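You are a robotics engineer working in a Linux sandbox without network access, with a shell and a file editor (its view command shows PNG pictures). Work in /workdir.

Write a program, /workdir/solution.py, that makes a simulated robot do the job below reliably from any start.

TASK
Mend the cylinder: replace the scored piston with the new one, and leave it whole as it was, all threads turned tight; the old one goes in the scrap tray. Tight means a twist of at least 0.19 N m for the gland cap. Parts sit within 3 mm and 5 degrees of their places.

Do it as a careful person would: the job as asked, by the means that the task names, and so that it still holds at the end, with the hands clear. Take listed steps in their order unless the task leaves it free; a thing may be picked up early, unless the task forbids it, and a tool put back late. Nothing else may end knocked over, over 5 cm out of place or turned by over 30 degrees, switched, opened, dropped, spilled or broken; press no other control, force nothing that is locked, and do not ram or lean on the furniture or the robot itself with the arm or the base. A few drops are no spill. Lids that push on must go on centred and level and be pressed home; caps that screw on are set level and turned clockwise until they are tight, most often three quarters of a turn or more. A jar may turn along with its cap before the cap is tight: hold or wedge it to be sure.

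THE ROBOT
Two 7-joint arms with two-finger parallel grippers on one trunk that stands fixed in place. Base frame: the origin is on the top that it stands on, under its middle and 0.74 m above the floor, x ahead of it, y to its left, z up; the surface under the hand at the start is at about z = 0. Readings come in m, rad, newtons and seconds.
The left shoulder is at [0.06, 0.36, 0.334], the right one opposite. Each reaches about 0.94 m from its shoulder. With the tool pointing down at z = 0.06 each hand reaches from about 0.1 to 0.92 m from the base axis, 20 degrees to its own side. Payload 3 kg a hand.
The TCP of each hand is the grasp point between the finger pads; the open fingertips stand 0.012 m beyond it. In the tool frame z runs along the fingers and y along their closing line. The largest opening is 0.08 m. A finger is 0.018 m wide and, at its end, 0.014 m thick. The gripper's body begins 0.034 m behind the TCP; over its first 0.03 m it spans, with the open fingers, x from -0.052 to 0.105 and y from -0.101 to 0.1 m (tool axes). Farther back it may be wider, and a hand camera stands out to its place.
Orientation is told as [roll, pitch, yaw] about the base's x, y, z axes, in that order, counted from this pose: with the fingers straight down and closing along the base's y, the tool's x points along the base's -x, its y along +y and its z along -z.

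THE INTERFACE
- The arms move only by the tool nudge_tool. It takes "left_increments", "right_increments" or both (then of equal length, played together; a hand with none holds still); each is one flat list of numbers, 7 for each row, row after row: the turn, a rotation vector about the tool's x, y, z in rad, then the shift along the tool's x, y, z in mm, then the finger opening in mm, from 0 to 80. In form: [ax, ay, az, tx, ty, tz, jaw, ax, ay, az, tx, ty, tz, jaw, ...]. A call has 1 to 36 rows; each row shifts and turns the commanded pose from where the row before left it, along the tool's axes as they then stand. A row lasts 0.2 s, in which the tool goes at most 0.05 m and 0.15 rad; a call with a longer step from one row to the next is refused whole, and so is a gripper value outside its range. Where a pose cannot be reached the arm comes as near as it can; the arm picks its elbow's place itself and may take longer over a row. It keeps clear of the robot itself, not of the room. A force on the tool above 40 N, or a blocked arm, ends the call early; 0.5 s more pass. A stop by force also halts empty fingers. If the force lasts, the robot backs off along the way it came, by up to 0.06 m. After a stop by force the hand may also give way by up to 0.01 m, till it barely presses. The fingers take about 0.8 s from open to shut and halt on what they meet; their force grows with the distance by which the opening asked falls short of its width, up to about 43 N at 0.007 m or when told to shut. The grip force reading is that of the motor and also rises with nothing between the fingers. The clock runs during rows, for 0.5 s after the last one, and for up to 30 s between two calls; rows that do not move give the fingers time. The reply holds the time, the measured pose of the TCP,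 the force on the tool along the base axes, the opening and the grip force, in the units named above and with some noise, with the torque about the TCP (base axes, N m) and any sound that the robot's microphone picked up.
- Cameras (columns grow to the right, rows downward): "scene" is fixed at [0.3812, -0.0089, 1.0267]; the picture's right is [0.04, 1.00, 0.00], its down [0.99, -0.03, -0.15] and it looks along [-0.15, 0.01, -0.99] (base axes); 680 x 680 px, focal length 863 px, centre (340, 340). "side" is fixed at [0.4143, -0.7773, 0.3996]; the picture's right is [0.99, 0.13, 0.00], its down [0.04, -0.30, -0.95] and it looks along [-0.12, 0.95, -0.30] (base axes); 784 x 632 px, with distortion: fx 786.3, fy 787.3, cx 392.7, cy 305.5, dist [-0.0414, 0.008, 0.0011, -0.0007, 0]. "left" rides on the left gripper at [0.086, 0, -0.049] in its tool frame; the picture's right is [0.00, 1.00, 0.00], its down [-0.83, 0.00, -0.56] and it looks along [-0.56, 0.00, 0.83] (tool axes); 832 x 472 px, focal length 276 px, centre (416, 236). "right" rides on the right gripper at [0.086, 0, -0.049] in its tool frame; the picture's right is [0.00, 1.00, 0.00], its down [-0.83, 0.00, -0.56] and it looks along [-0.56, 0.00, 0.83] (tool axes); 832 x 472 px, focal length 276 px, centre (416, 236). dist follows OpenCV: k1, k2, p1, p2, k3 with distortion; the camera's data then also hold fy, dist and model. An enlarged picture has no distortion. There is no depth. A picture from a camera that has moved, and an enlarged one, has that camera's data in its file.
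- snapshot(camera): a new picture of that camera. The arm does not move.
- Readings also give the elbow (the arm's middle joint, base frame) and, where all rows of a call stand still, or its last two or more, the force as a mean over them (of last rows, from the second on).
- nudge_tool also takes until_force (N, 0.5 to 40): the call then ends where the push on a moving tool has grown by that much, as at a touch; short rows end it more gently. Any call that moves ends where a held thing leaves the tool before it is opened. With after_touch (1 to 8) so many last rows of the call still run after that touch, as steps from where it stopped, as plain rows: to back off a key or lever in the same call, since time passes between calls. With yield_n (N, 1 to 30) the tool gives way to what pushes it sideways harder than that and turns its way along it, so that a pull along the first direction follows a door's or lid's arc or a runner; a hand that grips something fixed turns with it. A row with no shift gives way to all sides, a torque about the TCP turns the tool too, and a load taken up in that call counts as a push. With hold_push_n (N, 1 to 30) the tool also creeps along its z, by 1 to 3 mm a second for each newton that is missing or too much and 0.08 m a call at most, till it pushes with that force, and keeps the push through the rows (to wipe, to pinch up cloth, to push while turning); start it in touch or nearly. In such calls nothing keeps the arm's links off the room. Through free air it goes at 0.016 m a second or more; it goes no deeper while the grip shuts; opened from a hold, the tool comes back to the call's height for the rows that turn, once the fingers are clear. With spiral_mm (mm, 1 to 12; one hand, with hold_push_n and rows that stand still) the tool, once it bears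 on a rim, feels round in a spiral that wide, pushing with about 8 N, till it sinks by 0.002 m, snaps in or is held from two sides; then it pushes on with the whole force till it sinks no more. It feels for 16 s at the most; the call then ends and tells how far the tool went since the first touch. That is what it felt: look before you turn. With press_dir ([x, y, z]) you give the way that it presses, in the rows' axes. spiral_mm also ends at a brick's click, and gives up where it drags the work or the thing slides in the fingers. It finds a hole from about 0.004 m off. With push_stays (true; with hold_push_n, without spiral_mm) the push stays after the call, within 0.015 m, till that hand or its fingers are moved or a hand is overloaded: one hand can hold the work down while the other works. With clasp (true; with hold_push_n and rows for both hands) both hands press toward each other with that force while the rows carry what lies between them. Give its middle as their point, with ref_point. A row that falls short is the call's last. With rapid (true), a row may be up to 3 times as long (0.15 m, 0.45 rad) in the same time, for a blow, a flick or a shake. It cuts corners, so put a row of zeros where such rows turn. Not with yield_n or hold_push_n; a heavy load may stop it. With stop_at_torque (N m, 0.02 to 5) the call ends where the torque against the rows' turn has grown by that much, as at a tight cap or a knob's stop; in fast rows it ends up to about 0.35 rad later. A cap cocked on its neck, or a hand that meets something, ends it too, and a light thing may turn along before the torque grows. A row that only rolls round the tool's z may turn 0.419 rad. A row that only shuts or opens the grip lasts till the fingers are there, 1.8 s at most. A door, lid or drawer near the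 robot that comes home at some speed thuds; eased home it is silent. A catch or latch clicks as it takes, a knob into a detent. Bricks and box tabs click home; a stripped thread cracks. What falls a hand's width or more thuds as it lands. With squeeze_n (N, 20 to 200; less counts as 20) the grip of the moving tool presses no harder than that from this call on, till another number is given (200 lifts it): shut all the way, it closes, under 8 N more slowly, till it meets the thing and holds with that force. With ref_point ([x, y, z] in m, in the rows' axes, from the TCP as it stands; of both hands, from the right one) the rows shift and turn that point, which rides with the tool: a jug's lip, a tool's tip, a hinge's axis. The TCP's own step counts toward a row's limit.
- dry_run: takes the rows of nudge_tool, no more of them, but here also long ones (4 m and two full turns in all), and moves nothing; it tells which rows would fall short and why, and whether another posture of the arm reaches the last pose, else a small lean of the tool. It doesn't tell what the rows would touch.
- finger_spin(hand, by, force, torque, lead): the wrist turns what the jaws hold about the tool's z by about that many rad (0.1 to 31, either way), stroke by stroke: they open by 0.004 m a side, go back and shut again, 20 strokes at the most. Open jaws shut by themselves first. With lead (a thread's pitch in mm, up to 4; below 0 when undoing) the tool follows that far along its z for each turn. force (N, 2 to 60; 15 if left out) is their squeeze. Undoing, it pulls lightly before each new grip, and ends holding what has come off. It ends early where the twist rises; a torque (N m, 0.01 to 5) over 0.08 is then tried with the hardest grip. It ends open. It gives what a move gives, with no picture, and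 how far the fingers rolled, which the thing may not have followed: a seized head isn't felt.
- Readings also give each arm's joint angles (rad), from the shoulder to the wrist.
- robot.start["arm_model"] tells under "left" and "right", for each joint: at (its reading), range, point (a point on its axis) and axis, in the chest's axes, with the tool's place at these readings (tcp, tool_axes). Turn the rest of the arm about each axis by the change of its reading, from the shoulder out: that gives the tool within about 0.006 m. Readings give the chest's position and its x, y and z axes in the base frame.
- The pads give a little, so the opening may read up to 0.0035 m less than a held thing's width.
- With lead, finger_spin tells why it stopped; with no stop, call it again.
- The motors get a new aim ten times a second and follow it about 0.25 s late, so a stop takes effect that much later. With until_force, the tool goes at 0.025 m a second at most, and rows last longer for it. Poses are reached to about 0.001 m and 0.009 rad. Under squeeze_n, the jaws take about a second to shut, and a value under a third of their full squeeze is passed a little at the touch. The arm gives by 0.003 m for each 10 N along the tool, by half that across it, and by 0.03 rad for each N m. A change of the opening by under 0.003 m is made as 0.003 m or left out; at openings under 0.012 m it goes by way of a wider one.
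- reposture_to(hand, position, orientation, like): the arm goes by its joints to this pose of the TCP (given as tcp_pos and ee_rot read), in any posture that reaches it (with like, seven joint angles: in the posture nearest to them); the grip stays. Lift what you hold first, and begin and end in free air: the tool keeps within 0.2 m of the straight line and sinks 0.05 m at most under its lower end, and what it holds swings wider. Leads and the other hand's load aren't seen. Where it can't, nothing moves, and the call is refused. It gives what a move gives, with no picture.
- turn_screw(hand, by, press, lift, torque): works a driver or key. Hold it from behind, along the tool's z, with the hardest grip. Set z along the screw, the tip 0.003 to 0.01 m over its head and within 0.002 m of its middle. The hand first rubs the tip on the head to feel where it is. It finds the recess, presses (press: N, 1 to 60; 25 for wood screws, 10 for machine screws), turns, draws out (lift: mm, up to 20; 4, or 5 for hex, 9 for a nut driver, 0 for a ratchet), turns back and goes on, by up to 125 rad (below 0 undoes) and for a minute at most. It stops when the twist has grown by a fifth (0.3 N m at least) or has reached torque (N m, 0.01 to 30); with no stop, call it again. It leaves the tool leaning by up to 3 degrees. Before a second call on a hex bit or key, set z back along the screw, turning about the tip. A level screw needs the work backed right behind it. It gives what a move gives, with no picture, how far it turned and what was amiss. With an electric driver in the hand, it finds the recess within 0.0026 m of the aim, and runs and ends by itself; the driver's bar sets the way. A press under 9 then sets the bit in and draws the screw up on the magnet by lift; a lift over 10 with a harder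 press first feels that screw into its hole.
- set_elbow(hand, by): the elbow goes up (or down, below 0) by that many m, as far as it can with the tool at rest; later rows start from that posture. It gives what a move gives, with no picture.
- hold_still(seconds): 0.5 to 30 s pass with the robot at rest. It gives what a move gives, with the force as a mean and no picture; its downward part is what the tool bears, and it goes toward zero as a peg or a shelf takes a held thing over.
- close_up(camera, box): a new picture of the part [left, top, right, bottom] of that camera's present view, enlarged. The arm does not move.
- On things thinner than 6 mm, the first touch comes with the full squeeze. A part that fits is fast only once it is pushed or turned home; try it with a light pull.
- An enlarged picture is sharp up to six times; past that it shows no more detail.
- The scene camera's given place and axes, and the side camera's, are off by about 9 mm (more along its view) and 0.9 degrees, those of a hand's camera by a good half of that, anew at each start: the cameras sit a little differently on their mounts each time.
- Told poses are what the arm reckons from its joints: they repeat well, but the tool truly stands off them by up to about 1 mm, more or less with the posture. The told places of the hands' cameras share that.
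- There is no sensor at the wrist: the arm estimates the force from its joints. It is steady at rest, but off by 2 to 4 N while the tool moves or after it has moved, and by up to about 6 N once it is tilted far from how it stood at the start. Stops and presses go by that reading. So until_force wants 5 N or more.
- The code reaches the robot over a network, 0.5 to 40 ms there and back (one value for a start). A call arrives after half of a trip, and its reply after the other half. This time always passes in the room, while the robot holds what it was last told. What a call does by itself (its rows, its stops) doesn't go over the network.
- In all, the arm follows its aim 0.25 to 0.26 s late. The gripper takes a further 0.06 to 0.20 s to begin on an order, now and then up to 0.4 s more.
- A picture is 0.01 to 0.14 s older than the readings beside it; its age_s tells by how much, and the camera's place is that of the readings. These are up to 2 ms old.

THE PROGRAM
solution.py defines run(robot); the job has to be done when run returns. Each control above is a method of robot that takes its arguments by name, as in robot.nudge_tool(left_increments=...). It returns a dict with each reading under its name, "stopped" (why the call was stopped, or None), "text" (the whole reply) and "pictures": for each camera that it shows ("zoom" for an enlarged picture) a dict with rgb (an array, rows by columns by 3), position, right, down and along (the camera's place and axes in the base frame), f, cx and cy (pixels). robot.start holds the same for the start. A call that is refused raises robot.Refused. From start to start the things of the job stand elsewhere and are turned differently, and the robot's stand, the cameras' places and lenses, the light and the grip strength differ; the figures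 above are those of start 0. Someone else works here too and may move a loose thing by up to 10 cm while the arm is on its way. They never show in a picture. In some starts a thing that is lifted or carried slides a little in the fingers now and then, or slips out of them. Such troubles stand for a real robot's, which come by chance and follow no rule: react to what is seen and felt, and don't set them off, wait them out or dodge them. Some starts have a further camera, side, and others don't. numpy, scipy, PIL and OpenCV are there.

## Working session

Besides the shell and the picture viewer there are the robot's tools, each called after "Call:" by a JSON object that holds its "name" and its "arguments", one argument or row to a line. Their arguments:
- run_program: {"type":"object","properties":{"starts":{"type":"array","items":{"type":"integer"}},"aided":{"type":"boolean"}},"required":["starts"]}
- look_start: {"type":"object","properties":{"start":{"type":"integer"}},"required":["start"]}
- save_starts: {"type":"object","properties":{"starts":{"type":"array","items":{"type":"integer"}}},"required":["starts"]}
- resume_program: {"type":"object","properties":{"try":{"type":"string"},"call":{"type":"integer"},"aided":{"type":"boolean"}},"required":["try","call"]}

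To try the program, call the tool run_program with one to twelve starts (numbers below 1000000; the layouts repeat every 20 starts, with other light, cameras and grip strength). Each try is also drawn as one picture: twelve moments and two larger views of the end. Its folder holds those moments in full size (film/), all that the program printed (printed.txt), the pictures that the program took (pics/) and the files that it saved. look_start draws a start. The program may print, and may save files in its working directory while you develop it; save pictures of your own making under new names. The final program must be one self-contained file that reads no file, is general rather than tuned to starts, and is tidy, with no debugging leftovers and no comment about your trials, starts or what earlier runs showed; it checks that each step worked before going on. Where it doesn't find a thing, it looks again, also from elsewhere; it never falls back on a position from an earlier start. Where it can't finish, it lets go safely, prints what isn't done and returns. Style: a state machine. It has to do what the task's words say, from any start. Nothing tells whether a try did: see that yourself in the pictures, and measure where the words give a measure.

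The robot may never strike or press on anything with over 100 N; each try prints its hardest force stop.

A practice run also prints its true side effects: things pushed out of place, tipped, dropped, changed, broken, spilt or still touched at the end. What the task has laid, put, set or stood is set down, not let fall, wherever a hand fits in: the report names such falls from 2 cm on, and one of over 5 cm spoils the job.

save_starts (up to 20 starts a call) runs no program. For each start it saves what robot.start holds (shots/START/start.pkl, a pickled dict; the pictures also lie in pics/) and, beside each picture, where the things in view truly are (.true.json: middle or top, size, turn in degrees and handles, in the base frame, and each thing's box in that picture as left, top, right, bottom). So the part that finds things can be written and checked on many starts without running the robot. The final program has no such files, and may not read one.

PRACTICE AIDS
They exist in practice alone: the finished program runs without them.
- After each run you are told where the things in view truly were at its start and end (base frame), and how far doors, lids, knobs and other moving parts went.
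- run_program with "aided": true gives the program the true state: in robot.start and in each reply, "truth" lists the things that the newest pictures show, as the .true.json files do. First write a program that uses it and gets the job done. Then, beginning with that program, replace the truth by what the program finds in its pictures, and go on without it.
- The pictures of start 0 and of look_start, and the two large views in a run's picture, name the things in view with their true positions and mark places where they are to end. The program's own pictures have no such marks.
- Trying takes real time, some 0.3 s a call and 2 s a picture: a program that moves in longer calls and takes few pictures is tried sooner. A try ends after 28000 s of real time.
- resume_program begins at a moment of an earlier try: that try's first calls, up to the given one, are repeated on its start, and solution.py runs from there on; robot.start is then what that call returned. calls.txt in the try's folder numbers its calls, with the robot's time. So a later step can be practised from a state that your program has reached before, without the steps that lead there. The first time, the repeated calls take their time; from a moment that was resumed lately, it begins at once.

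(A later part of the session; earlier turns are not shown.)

```bash
cd /workdir; ls; ls dev; cat build.sh; ls runs | tail -30
```

```text
build.sh
dev
pics
runs
shots
solution.py
start0
cal.pkl
chaos.py
chaos_perch.py
chaos_skew.py
chroma.py
dbg.py
dbgrun.py
e1.py
e2.py
e3.py
e4.py
e5.py
e6.py
e7.py
e8.py
final.py
lg.sh
lib0.py
lib1.py
lib2.py
mock.py
mont.py
p1_head.py
p2_motion.py
p3_room.py
p4_sight.py
p5_parts.py
p6_things.py
p7_job.py
show.py
t1.py
t2.py
t3.py
t4.py
t5.py
t6.py
tight.py
v1
v2
v3
v4
v5
vm.py
vt.py
#!/bin/bash
cd /workdir
cat dev/p1_head.py dev/p2_motion.py dev/p3_room.py dev/p4_sight.py dev/p5_parts.py dev/p6_things.py dev/p7_job.py > dev/final.py
if [ "$1" = dev ]; then cat dev/final.py dev/dbg.py dev/dbgrun.py ${2:+dev/$2} > solution.py; else cp dev/final.py solution.py; fi
python3 -c "import ast;ast.parse(open('solution.py').read())" && python3 -c "import solution" && echo built
024_start123
024_start124
025_start125
025_start126
025_start127
025_start128
025_start129
025_start130
025_start131
025_start132
025_start133
025_start134
025_start135
025_start138
026_start140
026_start141
026_start142
026_start143
026_start144
026_start145
026_start146
026_start147
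026_start148
026_start149
026_start153
026_start154
027_start146
027_start150
027_start151
027_start152
```

```bash
cd /workdir; ./build.sh; python3 /tmp/lint.py; wc -l solution.py; sed -n 1,420p solution.py
```

```text
built
1430 lines
1429 solution.py
"""Replace the scored piston of a clamped cylinder, with the left arm and its hand camera.

The job is a state machine (class Job). After every step, and after anything that goes wrong, it
looks the table over and picks the next step from what it sees. Lengths are in m and angles in rad.
"""
from contextlib import suppress
from dataclasses import dataclass, field, replace
from enum import Enum, auto
from itertools import product

import cv2
import numpy as np
from scipy.optimize import least_squares, minimize
from scipy.spatial import KDTree
from scipy.spatial.transform import Rotation

UP = np.array([0.0, 0.0, 1.0])


class Trouble(Exception):
    """A step did not work."""


class Stuck(Trouble):
    """The arm's own joints or body kept it from getting there."""


def at(point, z):
    """The point straight above or below `point` at height z."""
    return np.array([point[0], point[1], z])


def apart(first, second):
    """The level distance between points."""
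    return np.linalg.norm((first - second)[..., :2], axis=-1)


def unit(vector):
    return vector / max(np.linalg.norm(vector), 1e-12)


def heading(angle):
    return np.array([np.cos(angle), np.sin(angle), 0.0])


def across(axis):
    """Two unit vectors at right angles to an axis and to each other."""
    first = unit(np.cross(axis, [1.0, 0, 0] if abs(axis[0]) < 0.8 else [0, 1.0, 0]))
    return first, np.cross(axis, first)


def turn(vector):
    """The matrix of a rotation vector."""
    return Rotation.from_rotvec(vector).as_matrix()


def wrap(angle):
    return (angle + np.pi) % (2 * np.pi) - np.pi


# ---------------------------------------------------------------- the arms

FINGERS_DOWN = np.diag([-1.0, 1.0, -1.0])
ROW_SHIFT, CARRY_SHIFT, ROW_TURN, ROW_ROLL, CALL_ROWS = 0.04, 0.018, 0.14, 0.4, 36
WIDE_OPEN = 0.08


@dataclass
class Pose:
    """A TCP pose: a yaw that counts whole turns, then a lean of the wrist (its direction times its angle)."""
    pos: np.ndarray
    yaw: float = 0.0
    lean: np.ndarray = field(default_factory=lambda: np.zeros(2))

    @classmethod
    def pitched(cls, pos, yaw, pitch):
        """A pose that leans about the fingers' closing line; above 0 the camera is on the upper side."""
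        return cls(np.array(pos, float), yaw, pitch * heading(yaw)[:2])

    @classmethod
    def from_axes(cls, pos, axes, near_yaw):
        back = -axes[:, 2]
        lean = unit(back[:2]) * np.arctan2(np.hypot(*back[:2]), back[2])
        level = turn([lean[1], -lean[0], 0]) @ axes @ FINGERS_DOWN
        return cls(np.array(pos, float), near_yaw + wrap(np.arctan2(level[1, 0], level[0, 0]) - near_yaw), lean)

    @property
    def axes(self):
        return turn([-self.lean[1], self.lean[0], 0]) @ turn(self.yaw * UP) @ FINGERS_DOWN

    @property
    def pitch(self):
        return self.lean @ heading(self.yaw)[:2]

    def height(self, z):
        return replace(self, pos=at(self.pos, z))

    def shifted(self, shift):
        return replace(self, pos=self.pos + shift)

    def toward(self, other, part):
        return Pose(self.pos + part * (other.pos - self.pos), self.yaw + part * (other.yaw - self.yaw),
                    self.lean + part * (other.lean - self.lean))

    def gap(self, other):
        """The distance and (at most) the angle to another pose."""
        return (np.linalg.norm(other.pos - self.pos),
                abs(other.yaw - self.yaw) + np.linalg.norm(other.lean - self.lean))


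def rows_between(start, goal, jaw, shift=ROW_SHIFT, angle=ROW_TURN):
    """The rows of nudge_tool that lead straight from one pose to another."""
    distance, turning = start.gap(goal)
    count = int(np.ceil(max(distance / shift, turning / angle) - 1e-9))
    poses = [start] + [start.toward(goal, (i + 1) / count) for i in range(count)]
    return [[*Rotation.from_matrix(a.axes.T @ b.axes).as_rotvec(), *(a.axes.T @ (b.pos - a.pos) * 1000), jaw * 1000]
            for a, b in zip(poses, poses[1:])]


class Hand:
    """One arm. Moves are queued with to, roll, open, shut and wait, and played by go."""

    def __init__(self, robot, side):
        self.robot, self.side, self.readings = robot, side, robot.start
        model = robot.start["arm_model"][side]
        self.shoulder = np.array(robot.start["chest position"]) + model["point"][0]
        self.wrist_sign = np.sign(model["axis"][6][2])
        self.wrist_range = np.sort(self.wrist_sign * np.array(model["range"][6]))
        self.queue, self.aim, self.jaw = [], self.pose, WIDE_OPEN

    def read(self, name):
        return self.readings[f"{self.side}_{name}"]

    def bearing(self, pos):
        return np.arctan2(pos[1] - self.shoulder[1], pos[0] - self.shoulder[0])

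    @property
    def wrist(self):
        return self.wrist_sign * self.read("joint angles")[6]

    @property
    def pose(self):
        """The measured pose."""
        pos, axes = self.read("tcp_pos"), Rotation.from_euler("xyz", self.read("ee_rot")).as_matrix() @ FINGERS_DOWN
        return Pose.from_axes(pos, axes, self.bearing(pos) + self.wrist)

    def yaw_range(self, pos=None):
        """The yaws that the last joint allows: here by its reading, elsewhere by the arm's bearing."""
        return (self.aim.yaw - self.wrist if pos is None else self.bearing(pos)) + self.wrist_range + [0.33, -0.3]

    def grips(self, width):
        return self.jaw == 0 and -0.004 < self.read("opening") - width < 0.0015

    def to(self, *goals, shift=ROW_SHIFT):
        for goal in goals:
            self.queue += rows_between(self.aim, goal, self.jaw, shift)
            self.aim = goal
        return self

    def roll(self, yaw, rise=0.0, angle=ROW_ROLL):
        """Turn about the upright tool's z alone; `rise` follows a thread."""
        goal = replace(self.aim.shifted(rise * UP), yaw=yaw)
        self.queue += rows_between(self.aim, goal, self.jaw, angle=angle)
        self.aim = goal
        return self

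    def open(self, width):
        changed, self.jaw = width != self.jaw, width
        return self.wait(int(changed))

    def shut(self):
        return self.open(0.0)

    def wait(self, rows=1):
        self.queue += [[0] * 6 + [self.jaw * 1000]] * rows
        return self

    def increments(self, rows):
        return {f"{self.side}_increments": [round(float(number), 6) for row in rows for number in row]}

    def play(self, **options):
        """Play the queue; returns why it was stopped, if it was."""
        rows, self.queue = self.queue, []
        for first in range(0, len(rows), CALL_ROWS):
            self.readings = self.robot.nudge_tool(**self.increments(rows[first:first + CALL_ROWS]), **options)
            if self.readings["stopped"]:
                return self.readings["stopped"]
        return None

    def check_arrival(self, stopped, slack=0.006):
        distance, angle = self.pose.gap(self.aim)
        if stopped:
            raise (Stuck if "robot's body" in stopped else Trouble)(stopped)
        if distance > slack or angle > 0.08:
            raise Stuck("the arm fell short")

    def go(self, free=True, slack=0.006, **options):
        """Play the queue to its end. In free air the readings also correct the reckoned aim."""
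        self.check_arrival(self.play(**options), slack)
        if free and self.pose.gap(self.aim)[0] > 0.003:
            self.aim = self.pose
        elif free:
            self.aim = replace(self.aim.toward(self.pose, 0.15), pos=self.aim.toward(self.pose, 0.35).pos)

    def feel(self, pos, force=7.0):
        """Go slowly and straight toward a point, and slower near it; returns whether something was touched."""
        start, way = self.aim, unit(pos - self.aim.pos)
        nearly = pos - way * min(0.014, np.linalg.norm(pos - start.pos))
        self.to(replace(start, pos=nearly), shift=0.003).to(replace(start, pos=pos), shift=0.0015)
        stopped = self.play(until_force=force)
        if stopped and "the force on the tool" in stopped:
            self.aim = start.shifted(way * ((self.pose.pos - start.pos) @ way))
            return True
        self.check_arrival(stopped)
        return False

    def spiral(self, radius):
        """Press down and feel round for the hole."""
        down = [float(x) for x in self.aim.axes.T @ -UP]
        self.wait(9).play(hold_push_n=10, spiral_mm=radius * 1000, press_dir=down)
        self.aim = self.pose

    def screw(self, yaw, rise, angle, torque):
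        """Roll till the twist has grown by `torque`; returns whether it has."""
        stopped = self.roll(yaw, rise, angle).play(stop_at_torque=torque)
        if stopped and "torque grew" in stopped:
            self.aim = self.pose
            return True
        self.check_arrival(stopped)
        return False

    def reposture(self, goal):
        """Go to a pose by the joints, into the posture nearest to the one that the arm began in."""
        angles = Rotation.from_matrix(goal.axes @ FINGERS_DOWN).as_euler("xyz")
        self.readings = self.robot.reposture_to(hand=self.side, position=goal.pos.tolist(), orientation=angles.tolist(),
                                                like=list(self.robot.start[f"{self.side}_joint angles"]))
        self.queue, self.aim = [], self.pose

    def reaches(self, *poses):
        """Whether the arm can go through these poses, clear of the robot itself."""
        rows = [row for start, goal in zip((self.aim,) + poses, poses)
                for row in rows_between(start, goal, self.jaw, shift=0.15, angle=0.6)]
        try:
            return not rows or "every row is in reach" in self.robot.dry_run(**self.increments(rows))["text"]
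        except self.robot.Refused:
            return False


# ---------------------------------------------------------------- room for the hand

def hand_boxes(width, jaw):
    """Corner pairs in the tool frame, for either side of it: the room that the fingertips and the fingers
    sweep when they shut from `jaw` to `width`, then the gripper's body, the camera and the wrist."""
    return np.array([[[-0.009, width / 2, -0.012], [0.009, jaw / 2 + 0.016, 0.012]],
                     [[-0.012, width / 2, -0.034], [0.012, jaw / 2 + 0.03, -0.012]],
                     [[-0.052, -0.103, -0.11], [0.035, 0.103, -0.034]],
                     [[0.03, -0.035, -0.11], [0.106, 0.035, -0.034]],
                     [[-0.07, -0.07, -0.17], [0.07, 0.07, -0.11]],
                     [[-0.11, -0.11, -0.3], [0.11, 0.11, -0.17]]])


OPEN_HAND, FINGERS, BODY = hand_boxes(0, WIDE_OPEN), slice(0, 2), slice(2, None)


def finger_outlines(pose):
    """The corners of each open finger."""
    corners = np.array([corner for box in hand_boxes(WIDE_OPEN, WIDE_OPEN)[FINGERS] for corner in product(*box.T)])
    return [pose.pos + (corners * [1, side, 1]) @ pose.axes.T for side in (1, -1)]


def heights_of(boxes, pose):
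    """How high each of the hand's boxes is above the table."""
    x, y, z = pose.axes[2]
    return pose.pos[2] + (boxes * [x, -abs(y), z]).min(axis=1).sum(axis=1)


def clearances(boxes, pose, obstacles):
    """The least distance from each of the hand's boxes to the obstacle points."""
    local = (obstacles - pose.pos) @ pose.axes
    local[:, 1] = np.abs(local[:, 1])
    outside = np.maximum(boxes[:, None, 0] - local, local - boxes[:, None, 1]).clip(0)
    return np.sqrt(np.einsum("ijk,ijk->ij", outside, outside).min(axis=1))


def tube_points(foot, axis, radius, low, high, spacing=0.012):
    """Points all round a cylinder."""
    first, second = across(axis)
    angles = np.linspace(0, 2 * np.pi, max(8, int(2 * np.pi * radius / spacing)), endpoint=False)
    ring = radius * (np.outer(np.cos(angles), first) + np.outer(np.sin(angles), second))
    heights = np.linspace(low, high, 1 + int(np.ceil((high - low) / spacing)))
    return (foot + ring[None] + heights[:, None, None] * axis).reshape(-1, 3)


def sheet_points(corner, first, second, spacing=0.015):
    """Points all over a parallelogram."""
    a, b = (np.linspace(0, 1, 2 + int(np.linalg.norm(edge) / spacing)) for edge in (first, second))
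    return (corner + a[:, None, None] * first + b[None, :, None] * second).reshape(-1, 3)


# ---------------------------------------------------------------- pictures

MAT, BRASS, RED, BLUE, PALE, DARK, BROWN = np.eye(7, dtype=np.float32)


def ramp(values, low, high):
    return np.clip((values - low) / (high - low), 0, 1)


def log_colours(rgb):
    """Redness and blueness against green, and brightness, all as logarithms."""
    red, green, blue = cv2.split(np.log(cv2.GaussianBlur(rgb.astype(np.float32), (0, 0), 0.8) + 6))
    return np.dstack([red - green, blue - green, green])


def sort_colours(rgb, mat):
    """How much each pixel belongs to each colour. The mat's own colour stands for the light."""
    redness, blueness, brightness = cv2.split(log_colours(rgb) - mat)
    green = 1 - ramp(np.hypot(redness, blueness), 0.09, 0.17)
    red, glare = ramp(redness, 0.6, 0.9), ramp(rgb[..., 1].astype(np.float32), 215, 245)
    brass = ramp(0.16 * glare - blueness, 0.14, 0.32) * (1 - red)
    blue = ramp(blueness - redness, 0.12, 0.32)
    plain = np.clip(1 - green - red - brass - blue, 0, 1)
    shade = np.median(brightness[green > 0.5]) if green.mean() > 0.05 else 0.0
    light = ramp(brightness - shade, -0.25, 0.05)
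    pale, dark, warm = plain * light, plain * (1 - light), ramp(redness - blueness, 0.2, 0.32)
    return np.dstack([green, brass, red, blue, pale, dark * (1 - warm), dark * warm]).astype(np.float32)


class View:
    """A picture sorted into colours, with the place of its camera."""

    def __init__(self, picture, mat, mount):
        self.colours = sort_colours(picture["rgb"], mat)
        self.focus, self.centre = picture["f"], np.array([picture["cx"], picture["cy"]]) - 0.5
        self.told_eye = np.array(picture["position"])
        self.told_axes = np.column_stack([unit(np.array(picture[key])) for key in ("right", "down", "along")])
        self.eye, self.axes = self.mounted(mount)

    def mounted(self, mount):
        """The camera's place and axes, if it sits off its told place by this shift and turn."""
        return self.told_eye + self.told_axes @ mount[:3], self.told_axes @ turn(mount[3:])

    def project(self, points):
        local = (points - self.eye) @ self.axes
        return self.centre + self.focus * local[..., :2] / np.maximum(local[..., 2:], 0.01)

    def on_level(self, pixels, z):
        """The points at height z that these pixels show."""
        flat_rays = (np.asarray(pixels, float) - self.centre) / self.focus
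        rays = flat_rays @ self.axes[:, :2].T + self.axes[:, 2]
        return self.eye + rays * (z - self.eye[2]) / np.minimum(rays[..., 2:], -0.05)

    def outlines(self, colour, least):
        """The outlines of the patches of a colour that have at least so many pixels, largest first."""
        mask = np.uint8(self.colours @ colour > 0.5)
        outlines = cv2.findContours(mask, cv2.RETR_EXTERNAL, cv2.CHAIN_APPROX_NONE)[0]
        return sorted((o[:, 0] for o in outlines if cv2.contourArea(o) >= least), key=cv2.contourArea, reverse=True)

    def blobs(self, colour, radius, least=0.12):
        """The middles of whole blobs of a colour and about this radius on the table, clearest first."""
        share, size = self.colours @ colour, int(radius * self.focus / self.eye[2]) | 1
        response = cv2.GaussianBlur(share, (0, 0), 0.5 * size) - cv2.GaussianBlur(share, (0, 0), 1.4 * size)
        peaks = (response == cv2.dilate(response, np.ones((size, size)))) & (response > least)
        peaks = np.pad(peaks[size:-size, size:-size], size)
        return np.argwhere(peaks)[np.argsort(-response[peaks]), ::-1]

    def covered(self, pixels, points):
        """Which pixels lie within the outline of these points."""
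        outline = cv2.convexHull(np.float32(self.project(points)))
        return np.array([cv2.pointPolygonTest(outline, (float(u), float(v)), False) > 0 for u, v in pixels], bool)

    def share(self, colour, points):
        """The share of these points that show a colour; those outside the picture do not."""
        pixels = np.float32(self.project(points))[None]
        return cv2.remap(self.colours @ colour, pixels, None, cv2.INTER_LINEAR).mean()


class Camera:
    """A hand's camera, with what has been learnt of its light and its mount."""

    def __init__(self, robot, name):
        self.robot, self.name = robot, name
        self.mat, self.mount = None, np.zeros(6)

    def look(self):
        picture = self.robot.snapshot(camera=self.name)["pictures"][self.name]
        if self.mat is None:
            upper_half = picture["rgb"][:len(picture["rgb"]) // 2]
            self.mat = np.median(log_colours(upper_half), axis=(0, 1))
        return View(picture, self.mat, self.mount)

    def zoom(self, view, point, radius):
        """An enlarged picture of what lies round a point in the present view."""
        size = np.array(view.colours.shape[1::-1])
        half = int(np.clip(radius * view.focus / np.linalg.norm(point - view.eye), 40, size[1] / 2))
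        middle = np.clip(view.project(point), half, size - half).astype(int)
        box = [int(edge) for edge in (*(middle - half), *(middle + half))]
        return View(self.robot.close_up(camera=self.name, box=box)["pictures"]["zoom"], self.mat, self.mount)


# ---------------------------------------------------------------- matching round parts to pictures
# A profile lists (radius, height, colour of the surface that leads there) from a part's foot up, in mm.
# A colour of full weight must not show round its surface; one of less weight may.

ANY = np.zeros(7, np.float32)
STEEL, WORN_STEEL = PALE + 0.8 * (DARK + BROWN) + 0.2 * MAT, 0.95 * (PALE + DARK + BROWN)
RUST, RUBBER = BROWN + 0.6 * BRASS + 0.4 * DARK, DARK + 0.9 * BROWN
CAP_BODY = ((0, 0, ANY), (26.9, 0, BRASS), (26.9, 22, BRASS), (10, 25, BRASS), (8, 28, RUBBER))
CAP_ALONE = CAP_BODY + ((0, 28, ANY),)
CAP_ON_ROD = CAP_BODY + ((7.2, 28, ANY), (7.2, 45, ANY), (0, 46, ANY))
OLD_TIP = ((7, 70, ANY), (7, 83.5, ANY), (7.2, 83.5, RED), (7.2, 93, RED), (5.7, 94.3, RED), (0, 94.3, RED))
OLD_HEAD = ((0, 0, ANY), (18, 0, RUST), (18, 22, RUST), (9, 22, RUST))
OLD_PISTON = OLD_HEAD + ((7, 24, ANY), (7, 83.5, WORN_STEEL)) + OLD_TIP[2:]
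NEW_HEAD = ((0, 0, ANY), (18, 0, ANY), (18, 4.7, ANY), (18, 8.7, BLUE), (18, 12.2, ANY), (18, 18.4, BRASS),
            (18, 20.5, ANY))
NEW_UPRIGHT = NEW_HEAD + ((17, 21.7, PALE), (7, 21.7, PALE), (7, 92.5, ANY), (5.5, 94.3, ANY), (0, 94.3, PALE))
NEW_TILTED = NEW_HEAD + ((17, 21.7, ANY), (7, 21.7, STEEL), (7, 92.5, STEEL), (5.5, 94.3, ANY), (0, 94.3, ANY))
GOOD_MATCH, FAIR_MATCH = 0.7, 0.5
CIRCLE = np.exp(2j * np.pi * np.arange(32) / 32)
```

```bash
cd /workdir; sed -n 420,860p solution.py
```

```text
@dataclass
class Place:
    """Where a round part is: the middle of its foot, its axis, and how well the pictures bear that out."""
    foot: np.ndarray
    axis: np.ndarray = field(default_factory=UP.copy)
    score: float = 0.0

    @property
    def tilted(self):
        return bool(abs(self.axis[2]) < 0.975)

    @property
    def upright(self):
        return bool(self.axis[2] > 0.997)

    @property
    def heading(self):
        return np.arctan2(self.axis[1], self.axis[0])

    def point(self, height):
        return self.foot + height * self.axis


def paint(view, profile, place):
    """Paint a part as the view would show it: surface n as n, the margin round it as n + len(profile).

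    Returns the painted window, where that lies in the picture, and how much of the part is in the picture.
    """
    radii, heights = np.array([knot[:2] for knot in profile]).T / 1000
    first, second = across(place.axis)
    circle = np.outer(CIRCLE.real, first) + np.outer(CIRCLE.imag, second)
    rings = view.project(place.point(heights[:, None, None]) + radii[:, None, None] * circle)
    margin = int(np.clip(0.0025 * view.focus / np.linalg.norm(place.foot - view.eye), 2, 30))
    size = view.colours.shape[1::-1]
    low = np.clip(rings.min(axis=(0, 1)) - margin - 1, 0, np.subtract(size, 1)).astype(int)
    high = np.clip(rings.max(axis=(0, 1)) + margin + 2, low + 1, size).astype(int)
    labels = np.zeros((high - low)[::-1], np.uint8)
    inside = ((rings >= 0) & (rings < size)).all(axis=2).mean()
    rings = np.int32(np.round((rings - low) * 16))
    eye_height = (view.eye - place.foot) @ place.axis
    far_first = sorted(range(1, len(profile)), reverse=True,
                       key=lambda n: (abs(heights[n - 1] + heights[n] - 2 * eye_height), max(radii[n - 1], radii[n])))
    hulls = {n: cv2.convexHull(rings[n - 1:n + 1].reshape(-1, 2)) for n in far_first}
    for n in far_first:
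        cv2.polylines(labels, [hulls[n]], True, n + len(profile), 2 * margin, shift=4)
    for n in far_first:
        cv2.fillConvexPoly(labels, hulls[n], n, shift=4)
    return labels, (slice(low[1], high[1]), slice(low[0], high[0])), inside


def match(view, profile, place):
    """From 0 to 1: how far the part's surfaces show their colours, and the margins round them do not."""
    labels, window, inside = paint(view, profile, place)
    colours = np.array([knot[2] for knot in profile])
    wanted = np.vstack([colours, (colours < 1) * colours.any(axis=1, keepdims=True)])
    painted = labels > 0
    labels = labels[painted]
    agreement = np.einsum("ij,ij->i", view.colours[window][painted], wanted[labels])
    counts = np.bincount(labels, minlength=len(wanted)) * wanted.any(axis=1)
    means = (np.bincount(labels, agreement, len(wanted)) / np.maximum(counts, 1)).reshape(2, -1)
    weights = np.sqrt(counts).reshape(2, -1)
    if weights.sum(axis=1).min() < 5:
        return 0.0
    surfaces = np.exp(np.average(np.log(0.03 + 0.97 * means[0]), weights=weights[0]))
    return min(1, inside + 0.1) * surfaces * np.average(means[1], weights=weights[1])


def fit(views, profile, guess, shifts, turns=(), pivot=0.0):
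    """The best match near a guess. The part may move along `shifts` and turn about `turns`, at height `pivot`."""
    def moved(amounts):
        axis = turn(amounts[len(shifts):] @ np.reshape(turns, (-1, 3))) @ guess.axis
        return Place(guess.point(pivot) + amounts[:len(shifts)] @ np.array(shifts) - pivot * axis, axis)

    def misfit(amounts):
        return -np.mean([match(view, profile, moved(amounts)) for view in views])

    best = np.zeros(len(shifts) + len(turns))
    for step in (1.0, -0.3) if len(best) < 5 else (1.0, -0.7, 0.3):
        simplex = np.vstack([best, best + step * np.eye(len(best))])
        result = minimize(misfit, best, method="Nelder-Mead",
                          options=dict(initial_simplex=simplex, xatol=0.02, fatol=1.0, maxfev=50 * len(best)))
        best = result.x
    return replace(moved(best), score=-result.fun)


def sideways(step=0.004):
    """Shifts for a part whose height is known."""
    return step * np.eye(3)[:2]


def anyways(view, point):
    """Shifts for a part that may be anywhere: across the line of sight, and along it."""
    sight = point - view.eye
    return np.vstack([0.02 * np.linalg.norm(sight) * np.array(across(unit(sight))), 0.04 * sight])


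def calibrate(sightings, height):
    """The camera's mount and the place of a fixed point of known height, from (view, point as seen) pairs."""
    def misses(unknown):
        mount, point = unknown[:6], at(unknown[6:], height)
        rows = [mount[:3] / 0.007, mount[3:] / 0.01]
        for view, seen in sightings:
            eye, axes = view.mounted(mount)
            sight = (seen - view.eye) @ view.axes
            miss = (point - eye) @ axes - sight
            along = miss @ unit(sight)
            rows += [(miss - along * unit(sight)) / 0.0004, [along / (0.025 * np.linalg.norm(sight))]]
        return np.concatenate(rows)

    result = least_squares(misses, np.r_[np.zeros(6), sightings[-1][1][:2]], x_scale=0.001)
    return result.x[:6], at(result.x[6:], height), np.abs(result.fun[6:]).max()


# ---------------------------------------------------------------- the things on the table

@dataclass
class Oblong:
    """A thing with a rectangular outline of one colour."""
    middle: np.ndarray
    along: np.ndarray

    @classmethod
    def find(cls, view, near=None):
        for outline in view.outlines(cls.COLOUR, 1000):
            middle, size, angle = cv2.minAreaRect(np.float32(view.on_level(outline, cls.OUTLINE_HEIGHT)[:, :2] * 1000))
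            middle, excess = at(middle, 0) / 1000, np.sort(size) / 1000 - [cls.WIDTH, cls.LENGTH]
            if excess.min() > -0.015 and excess.max() < 0.05 and (near is None or apart(middle, near) < 0.03):
                return cls(middle, heading(np.radians(angle + 90 * (size[1] > size[0]))))
        return None

    def spans(self, point, margin=0.015):
        """Whether a point is over it, or within a margin of that."""
        offset = np.abs((point - self.middle) @ np.column_stack([self.along, np.cross(UP, self.along)]))
        return (offset < np.array([self.LENGTH, self.WIDTH]) / 2 + margin).all()

    def point(self, along, across_it, z=0.0):
        return at(self.middle + along * self.along + across_it * np.cross(UP, self.along), z)


class Tray(Oblong):
    COLOUR, LENGTH, WIDTH, HEIGHT, OUTLINE_HEIGHT, FLOOR = RED, 0.16, 0.12, 0.035, 0.021, 0.004

    def holds(self, view, part):
        """Whether a part's thick end shows clearly in it."""
        blobs = view.blobs(part.colour, part.radius, least=0.31)
        return any(self.spans(point, margin=0) for point in view.on_level(blobs, part.radius))

    def points(self):
        corners = [self.point(a * self.LENGTH / 2, b * self.WIDTH / 2) for a, b in ((1, 1), (-1, 1), (-1, -1), (1, -1))]
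        return np.vstack([sheet_points(corners[i], corners[i - 1] - corners[i], self.HEIGHT * UP) for i in range(4)])


class Fixture(Oblong):
    """The plate with the cylinder clamped in its middle."""
    COLOUR, LENGTH, WIDTH, OUTLINE_HEIGHT = DARK, 0.136, 0.104, 0.01
    # half length, half width and top of the plate, the flange, the clamps and the two ports
    BLOCKS = ((0.068, 0.052, 0.014), (0.035, 0.035, 0.026), (0.056, 0.009, 0.037),
              (0.008, 0.038, 0.047), (0.008, 0.038, 0.07))
    BARREL_RADIUS, RIM = 0.024, 0.089

    def points(self):
        tops = [sheet_points(self.point(-a, -b, top), 2 * a * self.along, 2 * b * np.cross(UP, self.along), 0.011)
                for a, b, top in self.BLOCKS]
        return np.vstack(tops + [tube_points(self.middle, UP, self.BARREL_RADIUS, 0.03, self.RIM)])


@dataclass
class Leaflet:
    """The tent of instructions, known by the foot of the page that faces the robot."""
    foot: np.ndarray
    behind: np.ndarray
    reach: float
    WIDTH, HEIGHT, RUN = 0.42, 0.265, 0.13

    @classmethod
    def find(cls, view):
        points = view.on_level(np.vstack(view.outlines(PALE, 2000) + [np.zeros((0, 2))]), 0)
        points = points[(points[:, 0] > 0.3) & (points[:, 0] < 0.61) & (np.abs(points[:, 1]) < 0.55)]
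        edge = points[:0]
        for angle in np.radians(np.arange(-45, 46)):
            depths = points @ heading(angle)
            counts, limits = np.histogram(depths, np.arange(-0.2, 1, 0.002))
            on_line = np.abs(depths - limits[np.convolve(counts, np.ones(3), "same").argmax()] - 0.001) < 0.003
            if on_line.sum() > len(edge):
                edge, behind = points[on_line], heading(angle)
        if len(edge) < 50:
            return None
        along = np.cross(UP, behind)
        low, high = np.percentile(edge @ along, [1, 99])
        foot = behind * np.mean(edge @ behind) + along * (low + high) / 2
        return cls(foot, behind, max(cls.WIDTH - (high - low) / 2, (high - low) / 2))

    def points(self):
        half = self.reach * np.cross(UP, self.behind)
        return sheet_points(self.foot - half, 2 * half, self.RUN * self.behind + self.HEIGHT * UP)


@dataclass(frozen=True)
class Grip:
    """Where the fingers close on a part: across its axis or, `aside` from that, on two end faces.

    They line up a fallen part by themselves if they come at it up to `skew` out of square.
    """
    height: float
    width: float
    skew: float = 0.0
    aside: float = 0.0

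    @property
    def jaw(self):
        return self.width + 0.016

    @property
    def boxes(self):
        return hand_boxes(self.width, self.jaw)


@dataclass(frozen=True, eq=False)
class Part:
    """A loose round part."""
    name: str
    upright: tuple      # its profile as it shows when it stands
    tilted: tuple       # and when it does not
    colour: np.ndarray  # of the blob that its thick end makes in a picture
    sure: float         # the score from which one picture shows that it stands
    blind: float        # within this angle from its axis, too little of it shows to know it by
    radius: float       # of its thick end
    length: float
    droop: float        # of its axis when it lies on its side
    steady: float       # the tilt from which it surely comes to stand by itself
    grips: tuple        # the first is the one to fit it with
    MIDDLE = 0.013      # the height of the thick end's middle

    def profile(self, place):
        return self.tilted if place.tilted else self.upright

    def points(self, place):
        return np.vstack([tube_points(place.foot, place.axis, self.radius, 0, 0.024),
                          tube_points(place.foot, place.axis, 0.007, 0, self.length)])

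    def worth(self, view, place, wariness=2):
        """The score of a match, less if the part is seen end on."""
        side_on, blind = np.linalg.norm(np.cross(place.axis, unit(place.foot - view.eye))), wariness * self.blind
        return place.score * (1 if side_on >= blind else side_on / blind)

    def fit_level(self, view, guess):
        """Match it resting as in the guess, but shifted or, if it is tilted, turned."""
        return fit([view], self.profile(guess), guess, sideways(), [0.1 * UP] * guess.tilted, self.MIDDLE)

    def fit_free(self, views, guess):
        shifts, turns = anyways(views[0], guess.foot) / 2, 0.2 * np.array(across(guess.axis))
        return fit(views, self.profile(guess), guess, shifts, turns, self.MIDDLE)

    def fit_fallen(self, view, pixel):
        """Match it resting anyhow, on the table or as high as the barrel, with its thick end near this pixel."""
        def best(places, count):
            return sorted(places, key=lambda place: -self.worth(view, place))[:count]

        guesses = (seen_at(view, pixel, level + self.radius, axis) for level in (0, Fixture.RIM) for axis in ALL_AXES)
        guesses = best((replace(guess, score=match(view, self.profile(guess), guess)) for guess in guesses), 12)
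        guesses = best((self.fit_level(view, guess) for guess in guesses), 3)
        return best((self.fit_free([view], guess) for guess in guesses), 1)[0]

    def fit_jointly(self, views, places):
        """Match it in two views at once, either way round, if the places that they gave one by one agree."""
        sights = [unit(place.point(self.MIDDLE) - view.eye) for view, place in zip(views, places)]
        flats = [np.eye(3) - np.outer(sight, sight) for sight in sights]
        middle = np.linalg.solve(sum(flats), sum(flat @ view.eye for flat, view in zip(flats, views)))
        if np.linalg.norm(flats[0] @ (middle - views[0].eye)) > 0.008 or not -0.02 < middle[2] < 0.14:
            return Place(middle)
        best = max((self.fit_free(views, Place(middle - self.MIDDLE * place.axis, place.axis)) for place in places),
                   key=lambda place: place.score)
        best = max(best, self.fit_free(views, Place(best.point(0.022), -best.axis)), key=lambda place: place.score)
        if best.upright:
            best.axis = UP
        lowest = self.points(best)[:, 2].min()
        return replace(best, foot=best.foot - UP * lowest * (lowest < 0.003))


PISTON = dict(sure=0.65, blind=0.2, radius=0.018, length=0.094, droop=0.15, steady=0.24, grips=(
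    Grip(0.08, 0.014, 0.35), Grip(0.058, 0.014, 0.5), Grip(0.037, 0.014, 0.25), Grip(0.011, 0.036, 0.2),
    Grip(0.011, 0.022, 0.3, aside=0.021)))
OLD = Part("scored piston", OLD_PISTON, OLD_PISTON, BROWN, **PISTON)
NEW = Part("new piston", NEW_UPRIGHT, NEW_TILTED, PALE + 6 * BLUE, **PISTON)
CAP = Part("gland cap", CAP_ALONE, CAP_ALONE, BRASS, sure=0.87, blind=0.0, radius=0.027, length=0.028, droop=0.0,
           steady=0.6, grips=(Grip(0.015, 0.054), Grip(0.012, 0.025, aside=0.024)))
ALL_AXES = [UP, -UP] + [heading(angle) * np.cos(rise) + UP * np.sin(rise)
                        for rise in (-0.15, 0.3, 0.9) for angle in np.arange(16) * np.pi / 8]


class Search:
    """The search for a part that may rest anyhow: its glimpses, and the best place on which two views agree."""

    def __init__(self, part):
        self.part, self.glimpses, self.best = part, [], Place(np.zeros(3))

    def add(self, looks):
        """Take in the enlarged views from one more viewpoint, each with its blob's pixel."""
        earlier = list(self.glimpses)
        for close, pixel in looks:
            place = self.part.fit_fallen(close, pixel)
            if self.part.worth(close, place) > FAIR_MATCH:
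                self.glimpses.append((close, place))
                joint = [self.part.fit_jointly([close, view], [place, other]) for view, other in earlier]
                self.best = max([self.best] + joint, key=lambda place: place.score)

    @property
    def in_vain(self):
        return self.best.score < FAIR_MATCH


def seen_at(view, pixel, z, axis=UP):
    """The place of a part whose thick end's middle shows in this pixel and is at height z."""
    return Place(view.on_level(pixel, z) - Part.MIDDLE * axis, axis)


# ---------------------------------------------------------------- the job

BORE_FLOOR, CAP_HOME = 0.026, 0.074             # the heights of a piston's foot and of the tight cap's
THREAD, LEAD = 6 * np.pi, 0.0015 / (2 * np.pi)  # the cap's thread: its length, and its rise for each rad
STOP_TWIST, TIGHT_TWIST, TIGHT_SQUEEZE = 0.3, 0.38, 24
ABOVE_ALL = 0.135
MOST_PITCH, RIGHTING_PITCH = 1.1, 0.7
GRIP_PITCHES = (0.0, 0.18, -0.18, 0.36, -0.36, 0.45, -0.45, 0.6, RIGHTING_PITCH, 0.8, 0.95)
SKEWS = (0, 0.5, -0.5, 1, -1)
MOST_TROUBLES, MOST_STEPS, MOST_STROKES = 30, 250, 10

PARKED = Pose(np.array([0.45, -0.6, 0.4]), -0.5)
OVERVIEW = Pose.pitched([0.3, -0.03, 0.36], 0.0, 0.18)
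SIDE_VIEWS = (Pose.pitched([0.36, -0.2, 0.34], 0.0, 0.45), Pose.pitched([0.42, 0.2, 0.34], 0.0, 0.45),
              Pose.pitched([0.46, -0.03, 0.36], 0.0, 0.65), Pose.pitched([0.3, 0.03, 0.34], 0.0, 0.65))


class State(Enum):
    PREPARE = auto()
    ASSESS = auto()
    MEASURE = auto()
    UNSCREW = auto()
    TAKE = auto()
    PUT_DOWN = auto()
    SCRAP = auto()
    INSERT = auto()
    SEAT = auto()
    TIGHTEN = auto()
    RECOVER = auto()
    RELEASE = auto()
    UNTANGLE = auto()
    DONE = auto()


def clears_table(grip, pose):
    return heights_of(grip.boxes, pose).min() > 0.001


@dataclass
class Hold:
    """A part in the fingers, with its place in the tool frame."""
    part: Part
    grip: Grip
    place: Place

    @classmethod
    def of(cls, part, grip, place, pose):
        axis = unit(pose.axes.T @ place.axis * ([0, 1, 0] if grip.aside else [1, 0, 1]))
        return cls(part, grip, Place(pose.axes.T @ (place.point(grip.height) - pose.pos) - grip.height * axis, axis))

    @property
    def standing_pitch(self):
        """The hand's pitch at which the part is upright."""
        return np.arctan2(self.place.axis[0], -self.place.axis[2])

    def ways_down(self):
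        """The (cost, pitch, whether it then stands) of setting it down. It may settle a little by itself."""
        if self.grip.aside:
            return [(10.0, 0.0, False)]
        stand, side, ways = self.standing_pitch, np.pi / 2 + self.part.droop, set()
        for exact, slack, stands in ((stand, self.part.steady, True), (wrap(stand + side), 0.24, False),
                                     (wrap(stand - side), 0.24, False)):
            for pitch in (exact - np.clip(exact, -ease, ease) for ease in np.linspace(0, slack, 4)):
                if abs(pitch) <= MOST_PITCH and clears_table(self.grip, self.pose_on(np.zeros(3), 0, pitch)):
                    ways.add((10 * (not stands) + 6 * abs(exact - pitch) + 2 * abs(pitch), round(pitch, 4), stands))
        return sorted(ways)

    def place_at(self, pose):
        return Place(pose.pos + pose.axes @ self.place.foot, pose.axes @ self.place.axis)

    def pose_on(self, spot, yaw, pitch):
        """The pose in which the part's middle is over a spot and its lowest point at the spot's height."""
        place = self.place_at(Pose.pitched(np.zeros(3), yaw, pitch))
        lowest = self.part.points(place)[:, 2].min()
        return Pose.pitched(spot - at(place.point(self.part.length / 2), lowest), yaw, pitch)


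@dataclass
class Option:
    """A pose to grip or let go in; `then` is one for the part's first grip that has to be possible afterwards."""
    cost: float
    pose: Pose
    grip: Grip
    then: Pose = None


class Job:
    """Each state is the method of that name, which returns the next state or raises Trouble."""

    def __init__(self, robot):
        self.robot = robot
        self.hand, self.idle_hand, self.camera = Hand(robot, "left"), Hand(robot, "right"), Camera(robot, "left")
        self.fixture = self.tray = self.leaflet = None
        self.places, self.unfound = {}, {}
        self.sightings, self.calibrated, self.height_error = [], False, 0.0
        self.wanted = self.blocked = self.hold = None
        self.chosen, self.failed, self.troubles = None, [], 0
        self.parked = self.scrapped = self.fitted = self.capped = self.tight = False

    def run(self):
        state = State.PREPARE
        for _ in range(MOST_STEPS):
            if state is State.DONE:
                print("Done: the new piston is in, the cap is tight and the scored piston is in the scrap tray.")
                return
            if self.troubles >= MOST_TROUBLES:
                break
            try:
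                state = getattr(self, state.name.lower())()
            except (Trouble, self.robot.Refused) as trouble:
                print(f"{state.name}: {trouble}")
                state = self.remedy(state, trouble)
                self.troubles += 1
        self.give_up()

    def remedy(self, state, trouble):
        """The state that follows on a trouble."""
        if state is State.RECOVER and self.hold:
            return State.RELEASE
        return State.UNTANGLE if state is State.ASSESS and isinstance(trouble, Stuck) else State.RECOVER

    def on_axis(self, z):
        return at(self.fixture.middle, z)
```

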